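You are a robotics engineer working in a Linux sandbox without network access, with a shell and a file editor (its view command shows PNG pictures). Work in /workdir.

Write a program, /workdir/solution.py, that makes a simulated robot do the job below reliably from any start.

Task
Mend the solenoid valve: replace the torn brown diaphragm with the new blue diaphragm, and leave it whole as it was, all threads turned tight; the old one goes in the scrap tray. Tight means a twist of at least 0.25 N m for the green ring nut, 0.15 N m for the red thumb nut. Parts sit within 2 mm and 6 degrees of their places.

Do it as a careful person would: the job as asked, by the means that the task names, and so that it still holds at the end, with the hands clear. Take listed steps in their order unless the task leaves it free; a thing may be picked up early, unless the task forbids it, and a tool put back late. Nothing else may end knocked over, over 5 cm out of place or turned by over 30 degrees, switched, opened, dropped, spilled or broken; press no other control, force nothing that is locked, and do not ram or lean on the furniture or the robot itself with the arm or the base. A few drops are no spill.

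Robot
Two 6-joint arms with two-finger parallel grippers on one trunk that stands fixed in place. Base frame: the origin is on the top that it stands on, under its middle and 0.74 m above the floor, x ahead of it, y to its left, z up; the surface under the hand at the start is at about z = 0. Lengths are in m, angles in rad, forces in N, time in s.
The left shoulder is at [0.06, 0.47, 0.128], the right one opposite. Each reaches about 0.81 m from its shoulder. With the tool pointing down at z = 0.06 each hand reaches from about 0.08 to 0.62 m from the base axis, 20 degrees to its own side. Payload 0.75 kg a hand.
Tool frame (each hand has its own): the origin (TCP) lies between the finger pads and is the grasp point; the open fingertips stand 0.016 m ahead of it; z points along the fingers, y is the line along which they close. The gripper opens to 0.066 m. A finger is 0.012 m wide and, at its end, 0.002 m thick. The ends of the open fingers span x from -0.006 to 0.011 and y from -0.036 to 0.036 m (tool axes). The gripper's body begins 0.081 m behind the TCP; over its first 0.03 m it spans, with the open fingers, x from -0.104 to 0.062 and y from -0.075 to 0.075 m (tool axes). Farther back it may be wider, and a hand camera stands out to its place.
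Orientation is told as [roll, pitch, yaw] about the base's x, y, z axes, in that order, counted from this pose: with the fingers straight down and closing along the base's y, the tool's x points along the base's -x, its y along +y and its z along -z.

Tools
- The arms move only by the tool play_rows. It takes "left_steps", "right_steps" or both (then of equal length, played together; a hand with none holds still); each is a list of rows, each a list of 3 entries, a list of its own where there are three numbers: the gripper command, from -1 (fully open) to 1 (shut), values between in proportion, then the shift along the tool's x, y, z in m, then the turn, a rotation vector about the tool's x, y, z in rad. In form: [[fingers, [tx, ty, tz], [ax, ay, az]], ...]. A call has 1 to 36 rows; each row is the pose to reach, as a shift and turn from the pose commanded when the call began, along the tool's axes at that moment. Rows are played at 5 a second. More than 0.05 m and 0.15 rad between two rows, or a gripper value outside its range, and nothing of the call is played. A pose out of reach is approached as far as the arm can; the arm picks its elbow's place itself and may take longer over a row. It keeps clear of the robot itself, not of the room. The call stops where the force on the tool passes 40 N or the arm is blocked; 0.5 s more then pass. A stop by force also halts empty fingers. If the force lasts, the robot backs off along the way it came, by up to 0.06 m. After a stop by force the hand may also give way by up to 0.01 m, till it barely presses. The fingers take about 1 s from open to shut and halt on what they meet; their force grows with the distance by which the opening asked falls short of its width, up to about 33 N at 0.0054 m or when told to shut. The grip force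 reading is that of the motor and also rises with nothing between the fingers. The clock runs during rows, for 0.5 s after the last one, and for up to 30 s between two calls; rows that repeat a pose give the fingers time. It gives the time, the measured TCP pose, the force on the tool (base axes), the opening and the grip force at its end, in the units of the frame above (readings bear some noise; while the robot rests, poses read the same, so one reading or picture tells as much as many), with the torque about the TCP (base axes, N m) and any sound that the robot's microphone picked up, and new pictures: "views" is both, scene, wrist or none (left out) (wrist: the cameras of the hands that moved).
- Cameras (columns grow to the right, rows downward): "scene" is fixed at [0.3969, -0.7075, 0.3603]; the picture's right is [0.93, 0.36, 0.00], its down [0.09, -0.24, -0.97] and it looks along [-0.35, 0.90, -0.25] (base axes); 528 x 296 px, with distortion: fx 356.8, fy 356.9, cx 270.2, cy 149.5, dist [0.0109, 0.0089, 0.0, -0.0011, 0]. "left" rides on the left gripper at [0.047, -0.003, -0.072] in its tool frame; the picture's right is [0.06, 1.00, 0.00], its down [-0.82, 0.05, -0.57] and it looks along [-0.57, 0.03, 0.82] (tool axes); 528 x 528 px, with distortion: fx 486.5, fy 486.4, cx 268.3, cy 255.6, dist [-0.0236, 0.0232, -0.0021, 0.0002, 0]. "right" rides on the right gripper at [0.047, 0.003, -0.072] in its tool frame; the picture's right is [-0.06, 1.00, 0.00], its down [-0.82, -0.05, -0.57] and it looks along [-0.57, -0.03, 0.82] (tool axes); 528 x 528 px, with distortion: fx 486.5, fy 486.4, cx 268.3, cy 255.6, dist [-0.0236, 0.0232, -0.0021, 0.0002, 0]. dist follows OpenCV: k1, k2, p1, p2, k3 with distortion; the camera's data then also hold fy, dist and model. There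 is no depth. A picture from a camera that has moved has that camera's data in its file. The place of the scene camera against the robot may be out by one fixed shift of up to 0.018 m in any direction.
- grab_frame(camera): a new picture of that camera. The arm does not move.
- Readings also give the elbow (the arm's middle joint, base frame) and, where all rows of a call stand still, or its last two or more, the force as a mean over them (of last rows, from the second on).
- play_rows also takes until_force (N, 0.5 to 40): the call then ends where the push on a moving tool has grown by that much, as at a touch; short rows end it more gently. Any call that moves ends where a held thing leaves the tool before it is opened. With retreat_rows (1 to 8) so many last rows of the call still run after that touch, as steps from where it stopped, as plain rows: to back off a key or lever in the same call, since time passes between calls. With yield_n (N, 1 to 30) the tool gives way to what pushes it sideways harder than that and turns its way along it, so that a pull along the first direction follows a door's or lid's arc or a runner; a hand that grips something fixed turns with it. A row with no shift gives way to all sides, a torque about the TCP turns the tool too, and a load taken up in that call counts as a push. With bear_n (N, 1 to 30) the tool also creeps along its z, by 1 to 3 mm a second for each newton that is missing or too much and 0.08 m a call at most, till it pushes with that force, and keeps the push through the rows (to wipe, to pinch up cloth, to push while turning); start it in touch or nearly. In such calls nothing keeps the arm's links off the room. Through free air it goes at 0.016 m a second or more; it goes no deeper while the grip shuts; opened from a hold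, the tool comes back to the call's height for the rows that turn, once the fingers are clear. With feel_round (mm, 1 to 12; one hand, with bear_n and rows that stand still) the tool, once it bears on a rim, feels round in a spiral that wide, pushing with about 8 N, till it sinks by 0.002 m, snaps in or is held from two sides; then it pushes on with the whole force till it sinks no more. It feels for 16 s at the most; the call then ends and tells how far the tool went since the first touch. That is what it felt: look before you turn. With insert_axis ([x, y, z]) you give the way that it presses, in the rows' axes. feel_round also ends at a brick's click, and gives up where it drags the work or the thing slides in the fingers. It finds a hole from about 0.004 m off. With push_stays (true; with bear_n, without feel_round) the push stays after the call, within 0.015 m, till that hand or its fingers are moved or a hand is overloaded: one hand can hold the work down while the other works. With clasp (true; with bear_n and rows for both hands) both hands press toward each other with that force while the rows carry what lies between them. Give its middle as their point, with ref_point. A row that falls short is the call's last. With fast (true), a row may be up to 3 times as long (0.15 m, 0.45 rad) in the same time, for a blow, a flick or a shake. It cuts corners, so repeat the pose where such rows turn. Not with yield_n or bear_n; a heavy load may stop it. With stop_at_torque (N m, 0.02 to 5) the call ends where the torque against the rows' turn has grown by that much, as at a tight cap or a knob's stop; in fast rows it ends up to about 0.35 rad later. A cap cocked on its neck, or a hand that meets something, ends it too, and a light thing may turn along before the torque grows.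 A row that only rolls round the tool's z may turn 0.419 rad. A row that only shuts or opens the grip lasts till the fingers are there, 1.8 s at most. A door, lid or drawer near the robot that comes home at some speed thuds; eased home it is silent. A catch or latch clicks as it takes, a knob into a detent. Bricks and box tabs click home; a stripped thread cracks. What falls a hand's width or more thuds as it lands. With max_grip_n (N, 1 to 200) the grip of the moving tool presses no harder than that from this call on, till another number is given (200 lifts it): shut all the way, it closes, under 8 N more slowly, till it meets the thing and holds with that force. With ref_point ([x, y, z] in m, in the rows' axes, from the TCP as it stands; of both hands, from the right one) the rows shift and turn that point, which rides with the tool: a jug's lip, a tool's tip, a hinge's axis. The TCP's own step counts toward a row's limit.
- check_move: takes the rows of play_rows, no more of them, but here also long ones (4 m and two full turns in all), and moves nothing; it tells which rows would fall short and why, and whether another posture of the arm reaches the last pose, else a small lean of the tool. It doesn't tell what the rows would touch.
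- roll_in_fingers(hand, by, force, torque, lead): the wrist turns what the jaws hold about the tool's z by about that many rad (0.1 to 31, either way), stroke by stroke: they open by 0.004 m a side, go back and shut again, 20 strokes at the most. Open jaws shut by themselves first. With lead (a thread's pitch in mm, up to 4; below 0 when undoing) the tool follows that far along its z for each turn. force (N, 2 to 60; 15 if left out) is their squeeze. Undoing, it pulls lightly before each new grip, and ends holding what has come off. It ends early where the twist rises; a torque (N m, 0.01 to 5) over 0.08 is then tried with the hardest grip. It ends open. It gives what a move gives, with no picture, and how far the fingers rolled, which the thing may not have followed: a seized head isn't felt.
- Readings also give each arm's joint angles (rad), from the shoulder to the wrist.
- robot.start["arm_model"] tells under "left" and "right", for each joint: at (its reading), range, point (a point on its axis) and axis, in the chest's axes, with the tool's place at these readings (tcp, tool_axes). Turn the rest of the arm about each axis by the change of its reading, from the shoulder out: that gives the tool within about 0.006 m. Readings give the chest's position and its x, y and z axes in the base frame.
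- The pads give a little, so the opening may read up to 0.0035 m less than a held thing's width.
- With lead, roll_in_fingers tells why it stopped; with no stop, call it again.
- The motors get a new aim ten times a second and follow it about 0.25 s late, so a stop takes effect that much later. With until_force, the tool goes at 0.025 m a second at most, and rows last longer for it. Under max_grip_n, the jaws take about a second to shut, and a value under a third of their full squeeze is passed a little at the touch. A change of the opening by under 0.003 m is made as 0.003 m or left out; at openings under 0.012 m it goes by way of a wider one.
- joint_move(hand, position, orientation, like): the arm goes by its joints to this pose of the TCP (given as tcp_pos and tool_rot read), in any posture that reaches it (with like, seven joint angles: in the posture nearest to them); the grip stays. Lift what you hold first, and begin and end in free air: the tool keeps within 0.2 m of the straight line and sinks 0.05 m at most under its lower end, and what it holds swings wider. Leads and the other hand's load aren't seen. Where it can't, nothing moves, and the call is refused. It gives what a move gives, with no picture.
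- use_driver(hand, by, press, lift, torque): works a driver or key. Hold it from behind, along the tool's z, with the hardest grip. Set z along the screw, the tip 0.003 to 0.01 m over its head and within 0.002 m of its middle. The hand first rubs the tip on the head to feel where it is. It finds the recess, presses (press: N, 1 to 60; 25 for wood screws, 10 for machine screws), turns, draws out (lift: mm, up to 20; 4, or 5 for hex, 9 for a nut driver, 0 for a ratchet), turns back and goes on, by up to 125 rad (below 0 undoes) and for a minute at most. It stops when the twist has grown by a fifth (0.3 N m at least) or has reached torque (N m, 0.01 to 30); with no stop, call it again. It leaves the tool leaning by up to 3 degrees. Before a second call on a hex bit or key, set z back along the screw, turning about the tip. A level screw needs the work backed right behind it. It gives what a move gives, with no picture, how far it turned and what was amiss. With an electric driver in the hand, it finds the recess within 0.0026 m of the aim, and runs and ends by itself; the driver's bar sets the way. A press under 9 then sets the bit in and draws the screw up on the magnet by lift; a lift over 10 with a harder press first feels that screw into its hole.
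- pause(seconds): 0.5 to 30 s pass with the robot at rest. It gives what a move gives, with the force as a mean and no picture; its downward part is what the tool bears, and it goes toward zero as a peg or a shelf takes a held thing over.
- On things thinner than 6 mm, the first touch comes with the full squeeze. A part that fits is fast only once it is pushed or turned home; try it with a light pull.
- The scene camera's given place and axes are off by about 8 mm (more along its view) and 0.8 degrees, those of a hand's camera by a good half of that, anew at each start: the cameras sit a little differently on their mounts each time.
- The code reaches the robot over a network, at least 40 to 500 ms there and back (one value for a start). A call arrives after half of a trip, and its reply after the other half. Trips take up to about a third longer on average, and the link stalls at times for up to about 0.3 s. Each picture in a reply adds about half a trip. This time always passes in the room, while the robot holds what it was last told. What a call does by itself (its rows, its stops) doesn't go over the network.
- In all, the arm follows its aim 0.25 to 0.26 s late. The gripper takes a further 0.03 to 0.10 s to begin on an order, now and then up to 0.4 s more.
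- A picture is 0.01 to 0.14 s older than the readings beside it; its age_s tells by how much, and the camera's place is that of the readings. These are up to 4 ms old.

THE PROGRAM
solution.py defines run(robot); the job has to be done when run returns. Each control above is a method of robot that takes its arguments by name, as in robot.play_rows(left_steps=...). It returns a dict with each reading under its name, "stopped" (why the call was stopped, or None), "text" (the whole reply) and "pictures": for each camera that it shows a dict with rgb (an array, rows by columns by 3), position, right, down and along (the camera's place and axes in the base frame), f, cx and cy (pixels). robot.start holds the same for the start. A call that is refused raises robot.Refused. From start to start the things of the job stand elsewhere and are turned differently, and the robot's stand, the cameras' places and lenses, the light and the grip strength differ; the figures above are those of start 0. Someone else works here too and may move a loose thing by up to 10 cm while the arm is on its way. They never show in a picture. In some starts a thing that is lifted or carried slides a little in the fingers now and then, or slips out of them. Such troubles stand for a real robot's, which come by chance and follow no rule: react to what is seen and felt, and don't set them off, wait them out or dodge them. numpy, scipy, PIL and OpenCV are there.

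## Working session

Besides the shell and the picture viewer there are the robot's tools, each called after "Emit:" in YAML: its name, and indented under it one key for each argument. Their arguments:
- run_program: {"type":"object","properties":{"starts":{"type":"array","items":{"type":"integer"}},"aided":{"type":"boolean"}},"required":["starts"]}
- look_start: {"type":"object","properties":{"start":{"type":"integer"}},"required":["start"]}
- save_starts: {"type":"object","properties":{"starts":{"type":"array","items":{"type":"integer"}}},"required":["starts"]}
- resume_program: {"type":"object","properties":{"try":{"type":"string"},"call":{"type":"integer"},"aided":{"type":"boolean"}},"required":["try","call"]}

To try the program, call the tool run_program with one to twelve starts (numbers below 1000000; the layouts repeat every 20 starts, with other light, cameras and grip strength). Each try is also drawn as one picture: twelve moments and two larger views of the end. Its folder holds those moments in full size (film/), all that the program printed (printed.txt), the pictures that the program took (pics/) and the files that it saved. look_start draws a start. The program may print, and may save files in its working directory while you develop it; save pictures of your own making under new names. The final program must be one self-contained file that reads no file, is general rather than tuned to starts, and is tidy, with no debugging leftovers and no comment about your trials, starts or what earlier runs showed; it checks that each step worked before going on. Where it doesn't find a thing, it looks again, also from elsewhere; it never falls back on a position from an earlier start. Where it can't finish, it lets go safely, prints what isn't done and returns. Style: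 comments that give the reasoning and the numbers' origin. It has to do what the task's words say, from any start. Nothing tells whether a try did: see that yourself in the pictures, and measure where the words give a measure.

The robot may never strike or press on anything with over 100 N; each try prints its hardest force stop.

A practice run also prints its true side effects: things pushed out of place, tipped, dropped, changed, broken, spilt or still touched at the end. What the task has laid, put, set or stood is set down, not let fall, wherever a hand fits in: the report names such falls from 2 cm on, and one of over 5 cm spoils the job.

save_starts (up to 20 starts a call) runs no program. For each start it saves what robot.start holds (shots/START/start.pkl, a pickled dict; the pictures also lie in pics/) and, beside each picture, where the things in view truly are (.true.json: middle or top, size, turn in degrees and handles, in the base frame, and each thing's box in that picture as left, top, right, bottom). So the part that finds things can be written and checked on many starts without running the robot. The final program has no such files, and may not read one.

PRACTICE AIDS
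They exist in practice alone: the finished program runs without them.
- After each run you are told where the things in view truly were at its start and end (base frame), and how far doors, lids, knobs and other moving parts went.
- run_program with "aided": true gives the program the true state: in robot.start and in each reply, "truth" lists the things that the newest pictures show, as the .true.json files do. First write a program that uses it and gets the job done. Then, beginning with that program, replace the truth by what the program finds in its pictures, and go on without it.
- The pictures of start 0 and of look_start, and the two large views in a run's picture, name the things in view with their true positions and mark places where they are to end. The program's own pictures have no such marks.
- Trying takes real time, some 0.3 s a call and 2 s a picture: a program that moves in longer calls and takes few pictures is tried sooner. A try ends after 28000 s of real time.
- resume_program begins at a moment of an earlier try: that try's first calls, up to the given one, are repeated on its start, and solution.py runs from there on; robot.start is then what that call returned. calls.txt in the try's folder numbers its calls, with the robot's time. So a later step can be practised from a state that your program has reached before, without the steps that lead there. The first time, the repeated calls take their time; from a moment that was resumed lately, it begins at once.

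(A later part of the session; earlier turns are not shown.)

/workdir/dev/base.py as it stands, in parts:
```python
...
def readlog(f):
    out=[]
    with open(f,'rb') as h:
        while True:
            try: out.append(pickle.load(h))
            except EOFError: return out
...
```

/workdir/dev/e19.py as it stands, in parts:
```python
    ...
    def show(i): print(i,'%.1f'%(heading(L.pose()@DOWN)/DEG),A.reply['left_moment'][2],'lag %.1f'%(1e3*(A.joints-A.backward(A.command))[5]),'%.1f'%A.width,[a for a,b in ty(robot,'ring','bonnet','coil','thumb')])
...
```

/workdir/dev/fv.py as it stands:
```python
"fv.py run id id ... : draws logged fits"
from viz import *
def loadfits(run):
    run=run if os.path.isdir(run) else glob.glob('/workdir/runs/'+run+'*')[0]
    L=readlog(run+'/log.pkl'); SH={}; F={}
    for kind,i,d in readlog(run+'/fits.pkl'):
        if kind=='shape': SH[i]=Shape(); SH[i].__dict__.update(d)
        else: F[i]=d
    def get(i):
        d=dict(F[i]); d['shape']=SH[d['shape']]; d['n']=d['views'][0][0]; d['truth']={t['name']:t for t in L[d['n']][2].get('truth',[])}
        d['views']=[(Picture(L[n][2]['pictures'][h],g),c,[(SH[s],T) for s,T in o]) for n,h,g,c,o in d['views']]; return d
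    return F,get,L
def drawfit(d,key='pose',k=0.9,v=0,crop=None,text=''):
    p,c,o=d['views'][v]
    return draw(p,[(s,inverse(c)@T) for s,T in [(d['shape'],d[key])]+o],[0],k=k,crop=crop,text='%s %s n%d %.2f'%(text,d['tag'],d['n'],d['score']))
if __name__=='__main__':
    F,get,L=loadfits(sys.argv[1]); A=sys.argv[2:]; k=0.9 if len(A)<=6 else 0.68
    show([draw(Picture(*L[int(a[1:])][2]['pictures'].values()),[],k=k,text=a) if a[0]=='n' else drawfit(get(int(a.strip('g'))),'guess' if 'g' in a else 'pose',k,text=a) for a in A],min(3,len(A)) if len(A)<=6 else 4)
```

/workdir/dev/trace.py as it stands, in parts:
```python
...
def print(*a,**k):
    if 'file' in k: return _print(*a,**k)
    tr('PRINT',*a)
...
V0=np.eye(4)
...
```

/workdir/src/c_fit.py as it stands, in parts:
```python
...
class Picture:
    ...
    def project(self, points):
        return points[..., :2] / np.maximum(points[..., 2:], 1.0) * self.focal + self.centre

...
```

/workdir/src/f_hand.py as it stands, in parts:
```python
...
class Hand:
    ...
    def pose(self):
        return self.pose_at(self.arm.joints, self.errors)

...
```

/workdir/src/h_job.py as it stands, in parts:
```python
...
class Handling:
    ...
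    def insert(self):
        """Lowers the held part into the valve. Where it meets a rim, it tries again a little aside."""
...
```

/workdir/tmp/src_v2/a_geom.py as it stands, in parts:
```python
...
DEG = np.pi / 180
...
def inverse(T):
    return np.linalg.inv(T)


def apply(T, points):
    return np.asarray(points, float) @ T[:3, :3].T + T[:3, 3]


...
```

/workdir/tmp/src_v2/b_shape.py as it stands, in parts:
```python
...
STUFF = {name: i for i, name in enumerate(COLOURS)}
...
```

Emit:
run_program:
  starts: [108,109,110,111,112,113,114,115,116,117,118,119]
  aided: true

```text
start 108: the program ran to its end; ended at 675 s after 448 calls; force stops 1, the hardest at 40 N; side effects: none; picture: runs/038_start108/film.png
truly, at the start (base frame, m): new blue diaphragm middle [0.075, 0.18, 0.013], turned 34.0 degrees; grey valve bonnet middle [0.3, 0.05, 0.097], turned -90.0 degrees; solenoid coil middle [0.3, 0.041, 0.11], turned -90.0 degrees; green ring nut middle [0.3, 0.05, 0.065], turned -90.0 degrees; red thumb nut middle [0.3, 0.05, 0.13], turned -90.0 degrees; scrap tray top [0.303, -0.174, 0.004], turned -80.0 degrees; scrap tray middle [0.303, -0.174, 0.018], turned -80.0 degrees; leaflet middle [0.661, -0.05, 0.133], turned -93.0 degrees
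truly, at the end (base frame, m): new blue diaphragm middle [0.301, 0.05, 0.071], turned 33.0 degrees; white backing plate middle [0.301, 0.049, 0.068], turned -90.0 degrees; valve spring middle [0.3, 0.049, 0.084], turned -88.0 degrees; grey valve bonnet middle [0.155, 0.109, 0.023], turned 177.0 degrees; solenoid coil middle [0.143, 0.12, 0.027], turned 177.0 degrees; green ring nut middle [0.168, 0.092, 0.031], turned 21.0 degrees; red thumb nut middle [0.135, 0.134, 0.013], turned 177.0 degrees; torn brown diaphragm middle [0.302, -0.174, 0.017], turned -90.0 degrees; scrap tray top [0.303, -0.174, 0.004], turned -80.0 degrees; scrap tray middle [0.303, -0.174, 0.018], turned -80.0 degrees
FAILED 448 KeyError('toppled')

start 109: the program ran to its end; ended at 736 s after 464 calls; force stops 0; side effects: none; picture: runs/038_start109/film.png
truly, at the start (base frame, m): new blue diaphragm middle [0.109, -0.155, 0.013], turned -118.0 degrees; grey valve bonnet middle [0.15, 0.1, 0.097], turned 90.0 degrees; solenoid coil middle [0.15, 0.109, 0.11], turned 90.0 degrees; green ring nut middle [0.15, 0.1, 0.065], turned 90.0 degrees; red thumb nut middle [0.15, 0.1, 0.13], turned 90.0 degrees; scrap tray middle [0.015, 0.251, 0.018], turned 91.0 degrees
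truly, at the end (base frame, m): grey valve bonnet middle [0.15, 0.1, 0.097], turned 90.0 degrees; solenoid coil middle [0.15, 0.109, 0.11], turned 90.0 degrees; green ring nut middle [0.15, 0.1, 0.065], turned -125.0 degrees; red thumb nut middle [0.15, 0.1, 0.13], turned 90.0 degrees; scrap tray middle [0.015, 0.25, 0.018], turned 91.0 degrees

start 110: the program ran to its end; ended at 521 s after 307 calls; force stops 0; side effects: none; picture: runs/038_start110/film.png
truly, at the start (base frame, m): new blue diaphragm middle [0.131, 0.183, 0.013], turned 63.0 degrees; grey valve bonnet middle [0.3, 0.05, 0.097], turned -90.0 degrees; solenoid coil middle [0.3, 0.041, 0.11], turned -90.0 degrees; green ring nut middle [0.3, 0.05, 0.065], turned -90.0 degrees; red thumb nut middle [0.3, 0.05, 0.13], turned -90.0 degrees; scrap tray top [0.393, -0.192, 0.004], turned -121.0 degrees; scrap tray middle [0.393, -0.192, 0.018], turned -121.0 degrees; leaflet middle [0.615, 0.166, 0.133], turned -102.0 degrees
truly, at the end (base frame, m): new blue diaphragm middle [0.131, 0.183, 0.013], turned 63.0 degrees; white backing plate middle [0.41, 0.193, 0.007], turned -90.0 degrees; valve spring middle [0.196, 0.135, 0.01], turned -90.0 degrees; grey valve bonnet middle [0.188, 0.05, 0.036], turned -90.0 degrees; solenoid coil middle [0.188, 0.041, 0.049], turned -90.0 degrees; green ring nut middle [0.189, 0.051, 0.009], turned 62.0 degrees; red thumb nut middle [0.188, 0.05, 0.069], turned -90.0 degrees; torn brown diaphragm middle [0.155, -0.008, 0.013], turned -90.0 degrees; scrap tray top [0.393, -0.192, 0.004], turned -121.0 degrees

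start 111: the program ran to its end; ended at 895 s after 496 calls; force stops 0; side effects: none; picture: runs/038_start111/film.png
truly, at the start (base frame, m): new blue diaphragm middle [0.259, 0.254, 0.013], turned 42.0 degrees; grey valve bonnet middle [0.15, 0.0, 0.097], turned -90.0 degrees; solenoid coil middle [0.15, -0.009, 0.11], turned -90.0 degrees; green ring nut middle [0.15, 0.0, 0.065], turned -90.0 degrees; red thumb nut middle [0.15, 0.0, 0.13], turned -90.0 degrees; scrap tray top [0.108, -0.244, 0.004], turned -59.0 degrees; leaflet middle [0.502, 0.001, 0.133], turned -77.0 degrees; scrap tray middle [0.108, -0.244, 0.018], turned -59.0 degrees
truly, at the end (base frame, m): grey valve bonnet middle [0.15, 0.0, 0.097], turned -90.0 degrees; solenoid coil middle [0.15, -0.009, 0.11], turned -90.0 degrees; green ring nut middle [0.15, 0.0, 0.065], turned 50.0 degrees; red thumb nut middle [0.15, 0.0, 0.13], turned -91.0 degrees; torn brown diaphragm middle [0.107, -0.242, 0.017], turned -90.0 degrees; scrap tray top [0.108, -0.244, 0.004], turned -59.0 degrees; scrap tray middle [0.108, -0.244, 0.018], turned -59.0 degrees; valve box middle [0.565, 0.5, 0.065], turned -96.0 degrees; silicone grease tub middle [0.555, -0.44, 0.03], turned -75.0 degrees

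start 112: the program ran to its end; ended at 796 s after 500 calls; force stops 0; side effects: none; picture: runs/038_start112/film.png
truly, at the start (base frame, m): new blue diaphragm middle [0.114, 0.223, 0.013], turned -132.0 degrees; grey valve bonnet middle [0.25, 0.0, 0.097], turned -90.0 degrees; solenoid coil middle [0.25, -0.009, 0.11], turned -90.0 degrees; green ring nut middle [0.25, 0.0, 0.065], turned -90.0 degrees; red thumb nut middle [0.25, 0.0, 0.13], turned -90.0 degrees; scrap tray middle [0.222, -0.262, 0.018], turned -60.0 degrees; leaflet middle [0.581, -0.11, 0.133], turned -105.0 degrees
truly, at the end (base frame, m): grey valve bonnet middle [0.25, 0.0, 0.097], turned -91.0 degrees; solenoid coil middle [0.25, -0.009, 0.11], turned -91.0 degrees; green ring nut middle [0.25, 0.0, 0.065], turned 92.0 degrees; red thumb nut middle [0.25, 0.0, 0.13], turned -92.0 degrees; torn brown diaphragm middle [0.222, -0.261, 0.017], turned -90.0 degrees; scrap tray top [0.222, -0.261, 0.004], turned -60.0 degrees; scrap tray middle [0.222, -0.261, 0.018], turned -60.0 degrees

start 113: the program ran to its end; ended at 873 s after 543 calls; force stops 0; side effects: none; picture: runs/038_start113/film.png
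truly, at the start (base frame, m): grey valve bonnet middle [0.3, 0.15, 0.097], turned -90.0 degrees; solenoid coil middle [0.3, 0.141, 0.11], turned -90.0 degrees; green ring nut middle [0.3, 0.15, 0.065], turned -90.0 degrees; red thumb nut middle [0.3, 0.15, 0.13], turned -90.0 degrees; scrap tray top [0.228, -0.108, 0.004], turned -81.0 degrees; leaflet middle [0.517, 0.281, 0.133], turned -99.0 degrees
truly, at the end (base frame, m): grey valve bonnet middle [0.3, 0.15, 0.097], turned -91.0 degrees; solenoid coil middle [0.3, 0.141, 0.11], turned -91.0 degrees; green ring nut middle [0.3, 0.15, 0.065], turned 51.0 degrees; red thumb nut middle [0.3, 0.15, 0.13], turned -91.0 degrees; torn brown diaphragm middle [0.228, -0.111, 0.017], turned -92.0 degrees; scrap tray top [0.228, -0.108, 0.004], turned -81.0 degrees; leaflet middle [0.517, 0.281, 0.133], turned -99.0 degrees; scrap tray middle [0.228, -0.108, 0.018], turned -81.0 degrees

start 114: the program ran to its end; ended at 901 s after 597 calls; force stops 0; side effects: none; picture: runs/038_start114/film.png
truly, at the start (base frame, m): new blue diaphragm middle [0.126, 0.172, 0.013], turned -66.0 degrees; grey valve bonnet middle [0.3, 0.05, 0.097], turned -90.0 degrees; solenoid coil middle [0.3, 0.041, 0.11], turned -90.0 degrees; green ring nut middle [0.3, 0.05, 0.065], turned -90.0 degrees; red thumb nut middle [0.3, 0.05, 0.13], turned -90.0 degrees; scrap tray top [0.305, -0.177, 0.004], turned -90.0 degrees; scrap tray middle [0.305, -0.177, 0.018], turned -90.0 degrees; leaflet middle [0.692, -0.038, 0.133], turned -89.0 degrees
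truly, at the end (base frame, m): grey valve bonnet middle [0.3, 0.05, 0.097], turned -90.0 degrees; solenoid coil middle [0.3, 0.04, 0.11], turned -90.0 degrees; green ring nut middle [0.3, 0.05, 0.065], turned 110.0 degrees; red thumb nut middle [0.3, 0.05, 0.13], turned -91.0 degrees; torn brown diaphragm middle [0.305, -0.18, 0.017], turned -79.0 degrees; scrap tray top [0.305, -0.177, 0.004], turned -90.0 degrees; scrap tray middle [0.305, -0.177, 0.018], turned -90.0 degrees

start 115: the program ran to its end; ended at 916 s after 488 calls; force stops 0; side effects: none; picture: runs/038_start115/film.png
truly, at the start (base frame, m): new blue diaphragm middle [0.321, -0.021, 0.013], turned 176.0 degrees; grey valve bonnet middle [0.15, 0.0, 0.097], turned 90.0 degrees; solenoid coil middle [0.15, 0.009, 0.11], turned 90.0 degrees; green ring nut middle [0.15, 0.0, 0.065], turned 90.0 degrees; red thumb nut middle [0.15, 0.0, 0.13], turned 90.0 degrees; scrap tray top [0.134, 0.251, 0.004], turned 78.0 degrees; scrap tray middle [0.134, 0.251, 0.018], turned 78.0 degrees
truly, at the end (base frame, m): new blue diaphragm middle [0.15, 0.0, 0.071], turned 172.0 degrees; valve spring middle [0.151, 0.001, 0.083], turned 89.0 degrees; grey valve bonnet middle [0.151, 0.0, 0.097], turned 89.0 degrees; solenoid coil middle [0.151, 0.009, 0.11], turned 89.0 degrees; green ring nut middle [0.15, 0.0, 0.065], turned -125.0 degrees; red thumb nut middle [0.151, 0.0, 0.13], turned 89.0 degrees; torn brown diaphragm middle [0.136, 0.25, 0.017], turned 90.0 degrees; scrap tray top [0.134, 0.251, 0.004], turned 78.0 degrees; scrap tray middle [0.134, 0.251, 0.018], turned 78.0 degrees

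start 116: the program ran to its end; ended at 813 s after 552 calls; force stops 0; side effects: none; picture: runs/038_start116/film.png
truly, at the start (base frame, m): new blue diaphragm middle [0.196, -0.224, 0.013], turned 38.0 degrees; grey valve bonnet middle [0.15, 0.0, 0.097], turned 90.0 degrees; solenoid coil middle [0.15, 0.009, 0.11], turned 90.0 degrees; green ring nut middle [0.15, 0.0, 0.065], turned 90.0 degrees; red thumb nut middle [0.15, 0.0, 0.13], turned 90.0 degrees; scrap tray top [0.09, 0.229, 0.004], turned 118.0 degrees; scrap tray middle [0.09, 0.229, 0.018], turned 118.0 degrees
truly, at the end (base frame, m): new blue diaphragm middle [0.15, 0.0, 0.071], turned 43.0 degrees; valve spring middle [0.15, 0.001, 0.084], turned 90.0 degrees; grey valve bonnet middle [0.15, -0.001, 0.097], turned 90.0 degrees; solenoid coil middle [0.15, 0.009, 0.11], turned 90.0 degrees; green ring nut middle [0.15, 0.0, 0.065], turned -168.0 degrees; red thumb nut middle [0.15, -0.001, 0.13], turned 89.0 degrees; torn brown diaphragm middle [0.089, 0.231, 0.017], turned 90.0 degrees; scrap tray top [0.09, 0.229, 0.004], turned 118.0 degrees; scrap tray middle [0.09, 0.229, 0.018], turned 118.0 degrees

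start 117: the program ran to its end; ended at 810 s after 546 calls; force stops 0; side effects: none; picture: runs/038_start117/film.png
truly, at the start (base frame, m): new blue diaphragm middle [0.156, 0.188, 0.013], turned -114.0 degrees; grey valve bonnet middle [0.25, 0.1, 0.097], turned -90.0 degrees; solenoid coil middle [0.25, 0.091, 0.11], turned -90.0 degrees; green ring nut middle [0.25, 0.1, 0.065], turned -90.0 degrees; red thumb nut middle [0.25, 0.1, 0.13], turned -90.0 degrees; leaflet middle [0.498, 0.13, 0.133], turned -80.0 degrees; scrap tray middle [0.238, -0.171, 0.018], turned -76.0 degrees
truly, at the end (base frame, m): new blue diaphragm middle [0.251, 0.099, 0.071], turned -115.0 degrees; white backing plate middle [0.25, 0.099, 0.068], turned -89.0 degrees; grey valve bonnet middle [0.135, 0.102, 0.036], turned -89.0 degrees; solenoid coil middle [0.135, 0.093, 0.049], turned -89.0 degrees; green ring nut middle [0.135, 0.102, 0.009], turned 64.0 degrees; red thumb nut middle [0.135, 0.102, 0.069], turned -89.0 degrees; torn brown diaphragm middle [0.24, -0.17, 0.017], turned -89.0 degrees; scrap tray middle [0.238, -0.171, 0.018], turned -76.0 degrees; leaflet middle [0.498, 0.13, 0.133], turned -80.0 degrees

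start 118: the program ran to its end; ended at 1220 s after 740 calls; force stops 0; side effects: none; picture: runs/038_start118/film.png
truly, at the start (base frame, m): new blue diaphragm middle [0.154, 0.166, 0.013], turned 133.0 degrees; grey valve bonnet middle [0.3, 0.05, 0.097], turned -90.0 degrees; solenoid coil middle [0.3, 0.041, 0.11], turned -90.0 degrees; green ring nut middle [0.3, 0.05, 0.065], turned -90.0 degrees; red thumb nut middle [0.3, 0.05, 0.13], turned -90.0 degrees; scrap tray top [0.236, -0.167, 0.004], turned -111.0 degrees; scrap tray middle [0.236, -0.167, 0.018], turned -111.0 degrees; leaflet middle [0.673, -0.084, 0.133], turned -84.0 degrees
truly, at the end (base frame, m): grey valve bonnet middle [0.3, 0.05, 0.097], turned -89.0 degrees; solenoid coil middle [0.3, 0.04, 0.11], turned -89.0 degrees; green ring nut middle [0.3, 0.05, 0.065], turned -15.0 degrees; red thumb nut middle [0.3, 0.05, 0.13], turned -90.0 degrees; torn brown diaphragm middle [0.241, -0.153, 0.017], turned -90.0 degrees; scrap tray top [0.236, -0.167, 0.004], turned -111.0 degrees; scrap tray middle [0.236, -0.167, 0.018], turned -111.0 degrees

start 119: the program ran to its end; ended at 896 s after 580 calls; force stops 0; side effects: none; picture: runs/038_start119/film.png
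truly, at the start (base frame, m): new blue diaphragm middle [0.198, 0.253, 0.013], turned 81.0 degrees; grey valve bonnet middle [0.25, 0.0, 0.097], turned -90.0 degrees; solenoid coil middle [0.25, -0.009, 0.11], turned -90.0 degrees; green ring nut middle [0.25, 0.0, 0.065], turned -90.0 degrees; red thumb nut middle [0.25, 0.0, 0.13], turned -90.0 degrees; scrap tray top [0.137, -0.237, 0.004], turned -82.0 degrees; leaflet middle [0.524, 0.022, 0.133], turned -103.0 degrees; scrap tray middle [0.137, -0.237, 0.018], turned -82.0 degrees
truly, at the end (base frame, m): grey valve bonnet middle [0.25, 0.0, 0.097], turned -90.0 degrees; solenoid coil middle [0.25, -0.009, 0.11], turned -90.0 degrees; green ring nut middle [0.25, 0.0, 0.065], turned 52.0 degrees; red thumb nut middle [0.25, 0.0, 0.13], turned -91.0 degrees; torn brown diaphragm middle [0.139, -0.236, 0.017], turned -91.0 degrees; scrap tray top [0.137, -0.235, 0.004], turned -83.0 degrees; scrap tray middle [0.137, -0.235, 0.018], turned -83.0 degrees
```

```bash
cd /workdir; sed -i 's/| grep -v "torque grew\\|raise "/| grep -v "torque grew\\|raise \\|PRINT tight\\|valve head False #[0-9]* 0.[234]"/' sm; cat sm; N=14 W=130 ./sm 038
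```

```text
#!/bin/bash
# one summary per run
for d in /workdir/runs/$1*; do echo "## $(basename $d)"; grep "PRINT\|STOPPED\|TEXT\|END\|found\|False\|Error\|Trouble" $d/trace.txt | grep -v "torque grew\|raise \|PRINT tight\|valve head False #[0-9]* 0.[234]" | sed 's/; the commanded pose.*//' | cut -c1-${W:-150} | head -${N:-12}; done
## 038_start108
TEXT 4 ['right hand out of reach, approached as far as the arm can: row 3 (row 3: joint 5 at its end (1 is at the shoulder); short
STOPPED 11 stopped in row 7 (left hand): the force on the tool passed its limit at 40 N (the readings are from after the stop) (ha
PRINT Trouble: stopped in row 7 (left hand): the force on the tool passed its limit at 40 N (the readings are from after the stop)
PRINT Trouble: the spring does not sit right
STOPPED 420 stopped in row 7 (left hand): the held thing left the tool
PRINT Trouble: the valve head slipped out of the fingers
448  found valve head 528.6 -190.3 41.6 yaw -171 lean 103.0 TRUE 155 109 foot -19 yaw 177 tilt 107
KeyError: 'toppled'
END 448 675.0 cpu 47
## 038_start109
PRINT The valve is mended.
END 464 735.9 cpu 35
## 038_start110
TEXT 4 ['right hand out of reach, approached as far as the arm can: row 3 (row 3: joint 5 at its end (1 is at the shoulder); short
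TEXT 16 ['right hand out of reach, approached as far as the arm can: row 2 (row 2: joint 5 at its end (1 is at the shoulder); shor
TEXT 18 ['right hand out of reach, approached as far as the arm can: row 2 (row 2: joint 5 at its end (1 is at the shoulder); shor
TEXT 20 ['right hand out of reach, approached as far as the arm can: row 2 (row 2: joint 5 at its end (1 is at the shoulder); shor
203  measure torn brown diaphragm False #66 0.00/0 154.4 -8.4 0.9 yaw -90 lean 0.1 TRUE 155 -8 foot 0 yaw -90 tilt 0
PRINT Trouble: the torn brown diaphragm had moved
220  found torn brown diaphragm 155.5 -8.6 1.1 yaw 15 lean 0.3 TRUE 155 -8 foot 0 yaw -90 tilt 0
223  measure torn brown diaphragm False #70 0.00/0 155.5 -8.6 1.1 yaw 15 lean 0.3 
PRINT Trouble: the torn brown diaphragm had moved
240  found torn brown diaphragm 155.4 -8.7 1.5 yaw 0 lean 0.3 TRUE 155 -8 foot 0 yaw -90 tilt 0
243  measure torn brown diaphragm False #74 0.00/0 155.4 -8.7 1.5 yaw 0 lean 0.3 
PRINT Trouble: the torn brown diaphragm had moved
260  found torn brown diaphragm 155.2 -8.8 1.5 yaw 30 lean 0.5 TRUE 155 -8 foot 0 yaw -90 tilt 0
263  measure torn brown diaphragm False #78 0.00/0 155.2 -8.8 1.5 yaw 30 lean 0.5 
## 038_start111
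PRINT The valve is mended.
END 496 894.9 cpu 48
## 038_start112
PRINT The valve is mended.
END 500 795.7 cpu 50
## 038_start113
208  press False [-0.3  1.   2.8] [1.8, -8.5, 17.4] TRUE 150 -9 foot 0 yaw -90 tilt 0
PRINT The valve is mended.
END 543 873.1 cpu 48
## 038_start114
PRINT Trouble: the spring does not sit right
PRINT Trouble: the spring does not sit right
449  press False [ 0.2 -2.5  3.2] [7.6, -13.7, 16.8] TRUE 300 46 foot 63 yaw -90 tilt 4
PRINT The valve is mended.
END 597 900.8 cpu 50
## 038_start115
231  press False [0.7 0.4 2.8] [1.9, 9.7, 17.6] TRUE 151 1 foot 58 yaw 174 tilt 0
PRINT The valve is mended.
END 488 915.6 cpu 41
## 038_start116
PRINT Trouble: the spring does not sit right
PRINT The valve is mended.
END 552 813.1 cpu 40
## 038_start117
332  measure spring False #100 0.42/89 251.0 100.9 71.1 yaw -90 lean 0.5 TRUE -15 295 foot -3 yaw -116 tilt 90
PRINT Trouble: the spring does not sit right
338  measure spring False #102 0.40/48 249.7 101.7 72.8 yaw -90 lean 0.2 TRUE -15 295 foot -3 yaw -116 tilt 90
PRINT Trouble: the spring had moved
TEXT 383 ['right hand out of reach, approached as far as the arm can: row 12 (row 12: joint 5 at its end (1 is at the shoulder); s
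PRINT Trouble: the spring is not to be found
PRINT Trouble: the spring is not to be found
PRINT Trouble: the spring is not to be found
PRINT Trouble: the spring is not to be found
PRINT Not done: fit the spring; fit the valve head; tighten the ring nut; tighten the thumb nut; check the work
END 546 809.6 cpu 82
## 038_start118
PRINT Trouble: the white backing plate does not sit right
PRINT Trouble: the white backing plate does not sit right
PRINT Trouble: the spring does not sit right
PRINT Trouble: the valve head does not sit right
PRINT The valve is mended.
END 740 1220.1 cpu 57
## 038_start119
PRINT Trouble: the spring does not sit right
PRINT The valve is mended.
END 580 895.6 cpu 49
```

```bash
cd /workdir; f=runs/038_start108/trace.txt; head -12 $f | cut -c1-420; tail -42 $f | head -24| cut -c1-260; python3 - <<'E'
import sys; sys.path.insert(0,'dev')
from base import readlog
L=readlog('runs/038_start108/log.pkl')
for i in (0,1,2,3,4,5,7,9,11,12): 
    o=L[i][2]; print(i,o['left_tcp_pos'],o['left_tool_rot'],o['left_ft_force'],o['right_tcp_pos'],o['right_joint angles'])
print(L[0][2]['arm_model']['right']['range'],L[0][2]['arm_model']['right']['point'][1])
E
```

```text
TEXT 4 ['right hand out of reach, approached as far as the arm can: row 3 (row 3: joint 5 at its end (1 is at the shoulder); short by 0.005 m and 0.0 rad)']
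STOPPED 11 stopped in row 7 (left hand): the force on the tool passed its limit at 40 N (the readings are from after the stop) (hand on the other arm); the commanded pose is now the measured one
PRINT Trouble: stopped in row 7 (left hand): the force on the tool passed its limit at 40 N (the readings are from after the stop) (hand on the other arm); the commanded pose is now the measured one
40   cal left  #1 0.92/547 [-0.  -0.  -8.5] [-3.8 -0.   0. ] valve [317.6  69.5]
40   cal left  #2 0.91/439 [ 1.6 -9.2  1.4] [-0.2 -0.2 -0.2] valve [316.3  61.3]
40   cal left  #3 0.94/746 [-0.  -0.6 -2.1] [-0.3  0.2  0. ] valve [317.8  61.5]
40   cal right  #4 0.95/344 [ 17.4 -25.3  -6.3] [-1.1 -0.7 -2.9] valve [300.5  50. ]
40   cal right  #5 0.92/467 [-0.2  0.5 -1.3] [-0.2  0.1  0.3] valve [301.6  49.8]
40   cal right  #6 0.94/676 [-0.5  1.1  0.1] [-0.   0.1  0.1] valve [302.3  49.6]
40 == undo_ring t 56.7 right cpu 23
44   cal left  #7 0.98/317 [ 0.1 -2.8  0. ] [-0.4 -0.1  0.1] valve [302.9  50. ]
46   cal left  #8 0.91/310 [ 1.5 -1.4  0.1] [-0.2 -0.5  0.1] valve [303.1  50.1]
412  measure valve head True #112 0.82/363 188.5 49.8 -0.3 yaw -89 lean 0.9 TRUE 189 51 foot 0 yaw -89 tilt 0
417  settle [-0.5  0.5 -0.4]
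419 == insert t 618.3 left cpu 40
STOPPED 420 stopped in row 7 (left hand): the held thing left the tool; the commanded pose is now the measured one
PRINT Trouble: the valve head slipped out of the fingers
424 == fit_in valve head t 626.1 left cpu 40
424 == find valve head [205.99  52.74 175.93] t 626.1 left cpu 40
426   cal left  #113 0.86/647 [ 0.1  0.8 -0.5] [-0.1  0.1  0.1] valve [301.5  52.1]
428   cal left  #114 0.89/398 [-1.1  0.1  0.6] [0.1 0.3 0.1] valve [301.4  52.2]
430   cal left  #115 0.88/517 [ 0.1 -0.5 -0.3] [-0.3 -0.2  0. ] valve [301.5  52.2]
433   cal right  #116 0.77/637 [ 0.3 -1.8  0. ] [ 0.1 -0.1  0.1] valve [301.5  51.7]
435   cal right  #117 0.84/504 [-0.9  0.7  0.7] [ 0.1  0.3 -0.1] valve [301.4  51.6]
437   cal right  #118 0.86/412 [ 0.4 -1.2  0.2] [ 0.2 -0.1 -0.1] valve [300.8  51.1]
440   cal left REJ #119 0.99/97 [-5.   0.9 -3.9] [-0.4  0.6  0.1] valve [300.8  51.1]
442   cal left  #120 0.91/351 [-2.5  1.   0.4] [-0.1  0.3  0.1] valve [301.   51.3]
444   cal left  #121 0.91/279 [0.4 1.  1.9] [0.1 0.1 0.3] valve [300.7  51. ]
446   cal left  #122 0.97/637 [-0.8  0.5 -1.2] [-0.4  0.1 -0.1] valve [300.9  51.1]
448   cal left  #123 0.89/255 [-1.2  0.7 -2.6] [-0.2  0.2  0.1] valve [301.   51.5]
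448  found valve head 528.6 -190.3 41.6 yaw -171 lean 103.0 TRUE 155 109 foot -19 yaw 177 tilt 107
Traceback (most recent call last):
  File "solution.py", line 1480, in traced
    try: body(LOG)
         ~~~~^^^^^
  File "solution.py", line 1483, in <lambda>
0 [0.2917, 0.2018, 0.2829] [0.007, 0.007, 0.002] [0.9, -1.3, 0.4] [0.2844, -0.0603, 0.2809] [1.07, 0.487, 0.0, 0.688, 0.0, 1.981, 1.068]
1 [0.2919, 0.2017, 0.2829] [0.005, 0.009, 0.0] [2.3, -1.6, 0.9] [0.2836, -0.0612, 0.2809] [1.07, 0.487, 0.0, 0.688, 0.002, 1.986, 1.068]
2 [0.2519, 0.4044, 0.3059] [-0.002, 0.173, -0.347] [11.2, -5.9, 7.3] [0.2836, -0.0612, 0.281] [1.07, 0.487, 0.0, 0.688, 0.002, 1.986, 1.068]
3 [0.2518, 0.4046, 0.3058] [-0.002, 0.173, -0.347] [11.3, -5.2, 7.5] [0.2838, -0.0608, 0.281] [1.07, 0.487, 0.0, 0.688, 0.002, 1.984, 1.068]
4 [0.2518, 0.4046, 0.3058] [-0.002, 0.173, -0.347] [11.7, -5.2, 7.4] [0.2818, -0.0662, 0.3142] [1.066, 0.602, 0.0, 0.358, 0.005, 2.201, 1.059]
5 [0.2284, 0.378, 0.3049] [0.0, 0.248, -0.524] [-2.4, 2.6, -2.0] [0.2818, -0.0664, 0.3147] [1.066, 0.606, 0.0, 0.347, 0.005, 2.208, 1.058]
7 [0.0993, 0.2726, 0.3054] [0.0, 0.241, -1.393] [-1.2, 9.7, -8.5] [0.2819, -0.0664, 0.3147] [1.066, 0.606, 0.0, 0.347, 0.005, 2.208, 1.058]
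9 [0.1172, 0.086, 0.3096] [-0.003, 0.162, -1.433] [-1.4, 19.7, -15.0] [0.2819, -0.0664, 0.3147] [1.066, 0.606, 0.0, 0.347, 0.005, 2.208, 1.058]
11 [0.2314, 0.1215, 0.3072] [-0.051, 0.175, -1.234] [2.5, -3.8, 3.9] [0.3013, -0.077, 0.3145] [1.025, 0.611, 0.0, 0.339, -0.012, 2.21, 1.129]
12 [0.2313, 0.1215, 0.3072] [-0.052, 0.175, -1.234] [-0.4, 0.0, -0.6] [0.3013, -0.077, 0.3146] [1.025, 0.611, 0.0, 0.339, -0.012, 2.21, 1.129]
[[-3.05433, 3.05433], [-1.81514, 1.22173], [0.0, 0.0], [0.03491, 3.10669], [-3.05433, 3.05433], [-1.8326, 2.19911], [-3.05433, 3.05433]] [0.06, -0.47, 0.0]
```

View /workdir/runs/038_start108/film.png

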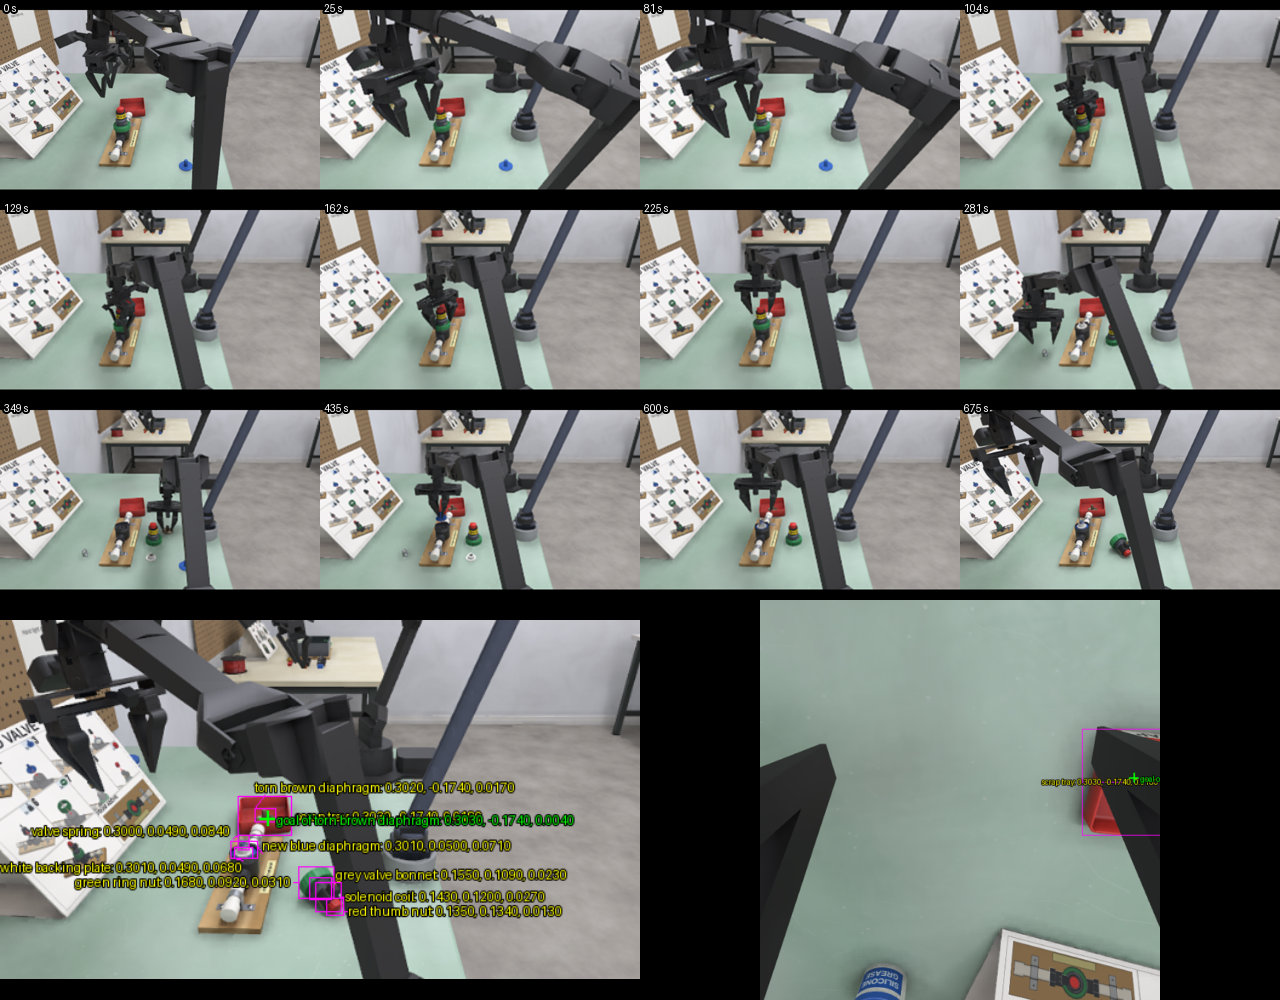

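```bash
cd /workdir; g(){ grep -v " cal " runs/038_start$1/trace.txt | awk -v a=$2 -v b=$3 '($1+0>=a && $1+0<=b) || (p && $1+0==0){print; p=1; next}{p=0}' | cut -c1-170; }; echo 117; g 117 295 340; echo 114; g 114 340 460 | grep -v "settle\|== \(pick\|insert\)"
```

```text
117
296  measure white backing plate True #90 0.94/199 249.8 99.6 61.0 yaw -90 lean 0.5 TRUE 250 100 foot 61 yaw -90 tilt 0
296 == fit_in spring t 426.7 left cpu 40
296 == pick spring t 426.7 left cpu 40
299  measure spring True #91 0.79/112 136.7 11.2 0.2 yaw -90 lean 0.8 TRUE 136 12 foot 0 yaw -90 tilt 0
304  settle [-0.4 -0.2  0.6]
306 == insert t 440.8 left cpu 41
308  regard #93 0.42/92 [-3.6  0.3 19.8] [ 6.5 -0.3] w 16.0 248.4 95.9 116.3 yaw -90 lean 5.8 TRUE 249 100 foot 118 yaw -90 tilt 1
313  settle [-0.1 -0.  -1. ]
314  regard #95 0.53/91 [-4.8  0.4 21.6] [ 6.5 -0.3] w 16.0 250.3 99.0 85.0 yaw -90 lean 0.2 TRUE 250 103 foot 89 yaw -90 tilt 6
319  settle [-0.1 -0.2  0.2]
320  regard #97 0.50/94 [-4.9  0.4 21.5] [ 7.5 -0.2] w 16.0 249.8 99.8 88.3 yaw -90 lean 0.8 TRUE 250 104 foot 92 yaw -90 tilt 7
324  press True [-0.1 -0.2  2.5] [1.9, -5.5, 14.9] TRUE 250 103 foot 81 yaw -90 tilt 1
332  measure spring False #100 0.42/89 251.0 100.9 71.1 yaw -90 lean 0.5 TRUE -15 295 foot -3 yaw -116 tilt 90
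PRINT Trouble: the spring does not sit right
335 == fit_in spring t 476.2 left cpu 42
335 == pick spring t 476.2 left cpu 42
338  measure spring False #102 0.40/48 249.7 101.7 72.8 yaw -90 lean 0.2 TRUE -15 295 foot -3 yaw -116 tilt 90
PRINT Trouble: the spring had moved
114
343  regard #100 0.55/86 [ 1.  -0.1 15.5] [-0.9 -0. ] w 15.8 299.9 49.8 87.4 yaw -90 lean 0.3 TRUE 300 50 foot 87 yaw -90 tilt 1
347  press True [ 0.9 -1.3  0.4] [1.6, -4.2, 10.8] TRUE 301 49 foot 74 yaw -90 tilt 1
355  measure spring True #103 0.83/105 300.5 48.6 75.3 yaw -90 lean 0.8 TRUE 301 48 foot 74 yaw -90 tilt 0
PRINT Trouble: the spring does not sit right
358 == fit_in spring t 521.6 left cpu 39
361  measure spring True #105 0.89/53 300.6 48.7 75.1 yaw -90 lean 0.9 TRUE 301 48 foot 74 yaw -90 tilt 0
370  regard #107 0.45/80 [ 0.3 -0.2 16.9] [-0.7  0.3] w 15.8 299.3 50.6 117.2 yaw -91 lean 0.1 TRUE 300 50 foot 116 yaw -89 tilt 1
380  regard #109 0.52/99 [-0.1 -0.2 17.2] [-0.2  0.3] w 15.8 299.8 50.3 86.8 yaw -91 lean 0.7 TRUE 300 50 foot 86 yaw -89 tilt 1
384  press True [0.3 0.1 0.9] [4.5, -7.4, 11.6] TRUE 300 50 foot 73 yaw -89 tilt 1
392  measure spring True #112 0.89/103 300.0 49.8 75.4 yaw -91 lean 0.9 TRUE 300 49 foot 74 yaw -89 tilt 0
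PRINT Trouble: the spring does not sit right
395 == fit_in spring t 569.8 left cpu 40
398  measure spring True #114 0.88/42 300.2 49.7 75.4 yaw -91 lean 1.0 TRUE 300 49 foot 74 yaw -89 tilt 0
407  regard #116 0.64/81 [ 0.8 -0.1 16.9] [-0.9  0.1] w 15.8 299.5 50.9 115.4 yaw -91 lean 0.2 TRUE 300 50 foot 114 yaw -90 tilt 1
417  regard #118 0.61/80 [ 0.6 -0.1 17.5] [-2.   0.2] w 15.8 300.0 49.6 86.8 yaw -91 lean 1.1 TRUE 300 49 foot 86 yaw -89 tilt 1
421  press True [ 1.  -1.7  0. ] [6.1, -11.5, 15.1] TRUE 301 48 foot 73 yaw -90 tilt 0
429  measure spring True #121 0.83/103 300.4 48.7 75.0 yaw -91 lean 1.0 TRUE 301 48 foot 74 yaw -90 tilt 0
429 == fit_in valve head t 613.5 left cpu 42
432  measure valve head True #123 0.87/342 186.2 45.7 -0.7 yaw -90 lean 0.5 TRUE 186 47 foot 0 yaw -90 tilt 0
441  regard #125 0.69/328 [-1.   0.5 57.5] [ 0.8 -0.4] w 30.8 300.5 50.5 102.1 yaw -90 lean 1.0 TRUE 300 50 foot 102 yaw -90 tilt 1
446  regard #127 0.70/341 [-1.   0.8 57.7] [ 0.7 -0.7] w 30.8 300.8 49.4 73.0 yaw -90 lean 0.4 TRUE 300 49 foot 73 yaw -89 tilt 1
449  press False [ 0.2 -2.5  3.2] [7.6, -13.7, 16.8] TRUE 300 46 foot 63 yaw -90 tilt 4
451  regard #129 0.83/343 [-3.3 -0.  57.6] [3.7 0.1] w 30.8 299.0 47.1 99.2 yaw -90 lean 2.8 TRUE 299 48 foot 98 yaw -90 tilt 3
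456  regard #131 0.82/336 [-3.3 -0.1 57.5] [3.7 0.2] w 30.8 300.1 49.9 72.5 yaw -90 lean 0.1 TRUE 300 49 foot 72 yaw -90 tilt 0
459  press True [ 0.3 -0.3 -0.3] [4.4, -6.1, 10.3] TRUE 300 49 foot 61 yaw -90 tilt 0
```

```bash
cd /workdir/dev; cat > ../tmp/z.py <<'E'
import sys; sys.path.insert(0,'/workdir/dev')
from fv import *
ims=[]
for a in sys.argv[1:]:
    run,ids=a.split(':'); F,get,L=loadfits(run)
    for i in ids.split(','):
        d=get(int(i.strip('gv'))); v=int('v' in i); p,c,o=d['views'][v]; key='guess' if 'g' in i else 'pose'
        px=527-p.project(apply(inverse(c)@d[key],d['shape'].points)); m=(px.min(0)+px.max(0))/2; s=min(528,int(np.ptp(px,axis=0).max()*1.35)); k=350/s
        x0,y0=np.clip(m-s/2,0,527-s)
        ims.append(cv2.resize(drawfit(d,key,k,v,(x0,y0,s,s),text=run[-3:]+' '+i),(350,350)))
show(ims,4)
E
cp ../tmp/z.py zoom.py; python3 zoom.py 038_start117:91,93g,93,95 038_start114:100,103,103v,107 
```

```text
(no output)
```

View /workdir/tmp/a.png

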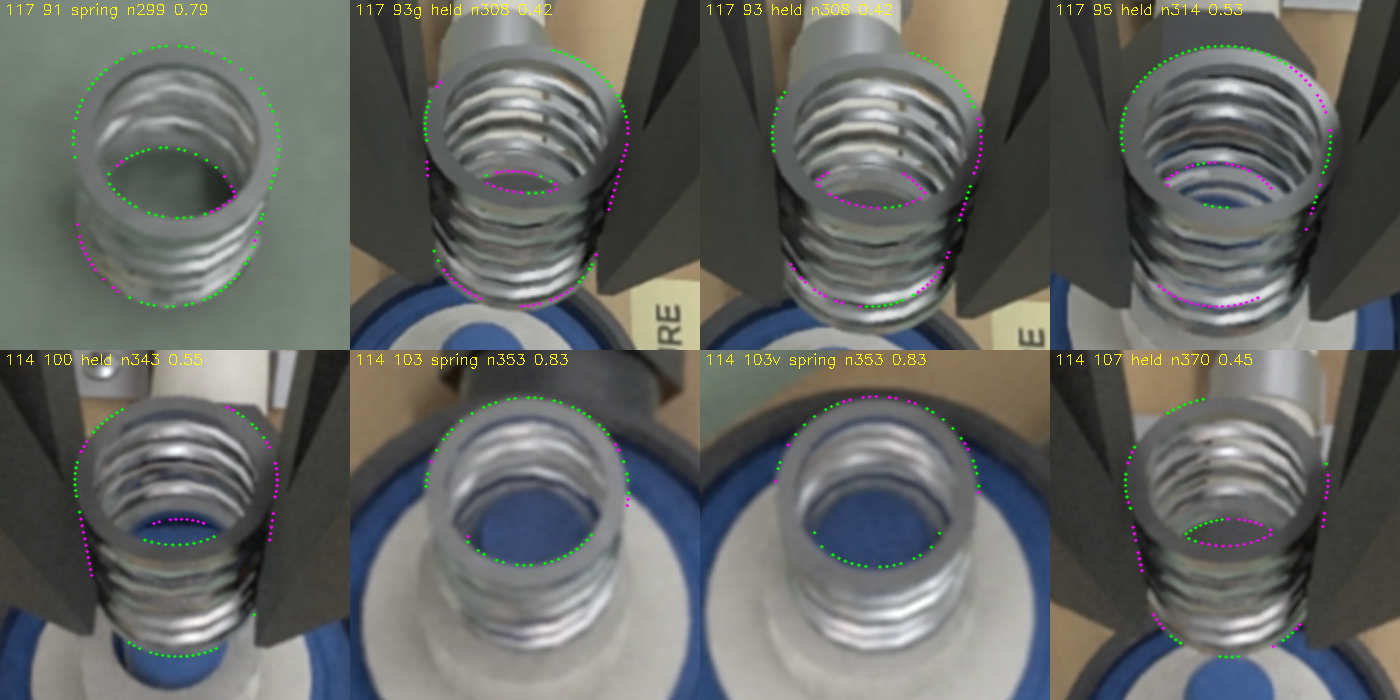

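```bash
cd /workdir/dev; cat > sp.py <<'E'
from fv import *
import viz
np.set_printoptions(precision=2,suppress=True,linewidth=200)
def collect():
    out=[]
    for run in sorted(glob.glob('/workdir/runs/03[78]*')):
        F,get,L=loadfits(run)
        for i,e in F.items():
            if e['tag'] in('spring','held'):
                d=get(i); s=d['shape']
                if len(s.lathes)!=1 or s.lathes[0][0]!=STUFF['wire'] or 'valve spring' not in d['truth']: continue
                M=s.lathes[0][2]; t=d['truth']['valve spring']; r=[x for x in L[0][2]['truth'] if 'ring nut' in x['name']][0]
                V=[T for sh,T in d['views'][0][2] if len(sh.blocks)>6][0]; V0=pose((r['centre'][0]*1e3,r['centre'][1]*1e3,0),(0,0,r['yaw']*DEG))
                d.update(M=M,true=apply(V@inverse(V0),1e3*np.array(t['centre'])),tilt=t.get('tilt',0),id=run[-3:]+'#%d'%i,size=t.get('size'))
                d['kind']='held' if e['tag']=='held' else 'table' if d['true'][2]<30 else 'seat'
                if d['tilt']<20: out.append(d)
    return out
if __name__=='__main__':
    D=collect(); print(len(D),D[0]['size'],D[0]['truth']['valve spring'])
    for d in D:
        d['views']=[(p.__dict__,c,[(s.__dict__,T) for s,T in o]) for p,c,o in d['views']]; d.pop('shape')
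    pickle.dump(D,open('/workdir/tmp/spring.pkl','wb'))
E
python3 sp.py; ls -la ../tmp/spring.pkl; df -h /workdir | tail -1
```

```text
194 [0.018, 0.017, 0.019] {'name': 'valve spring', 'centre': [0.2, 0.05, 0.083], 'size': [0.018, 0.017, 0.019], 'yaw': -90.0, 'tilt': 0, 'foot_top_z': [0.074, 0.093]}
-rw-r--r-- 1 agent agent 758867880 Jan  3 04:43 ../tmp/spring.pkl
/dev/vda        252G  6.0G   76G   8% /
```

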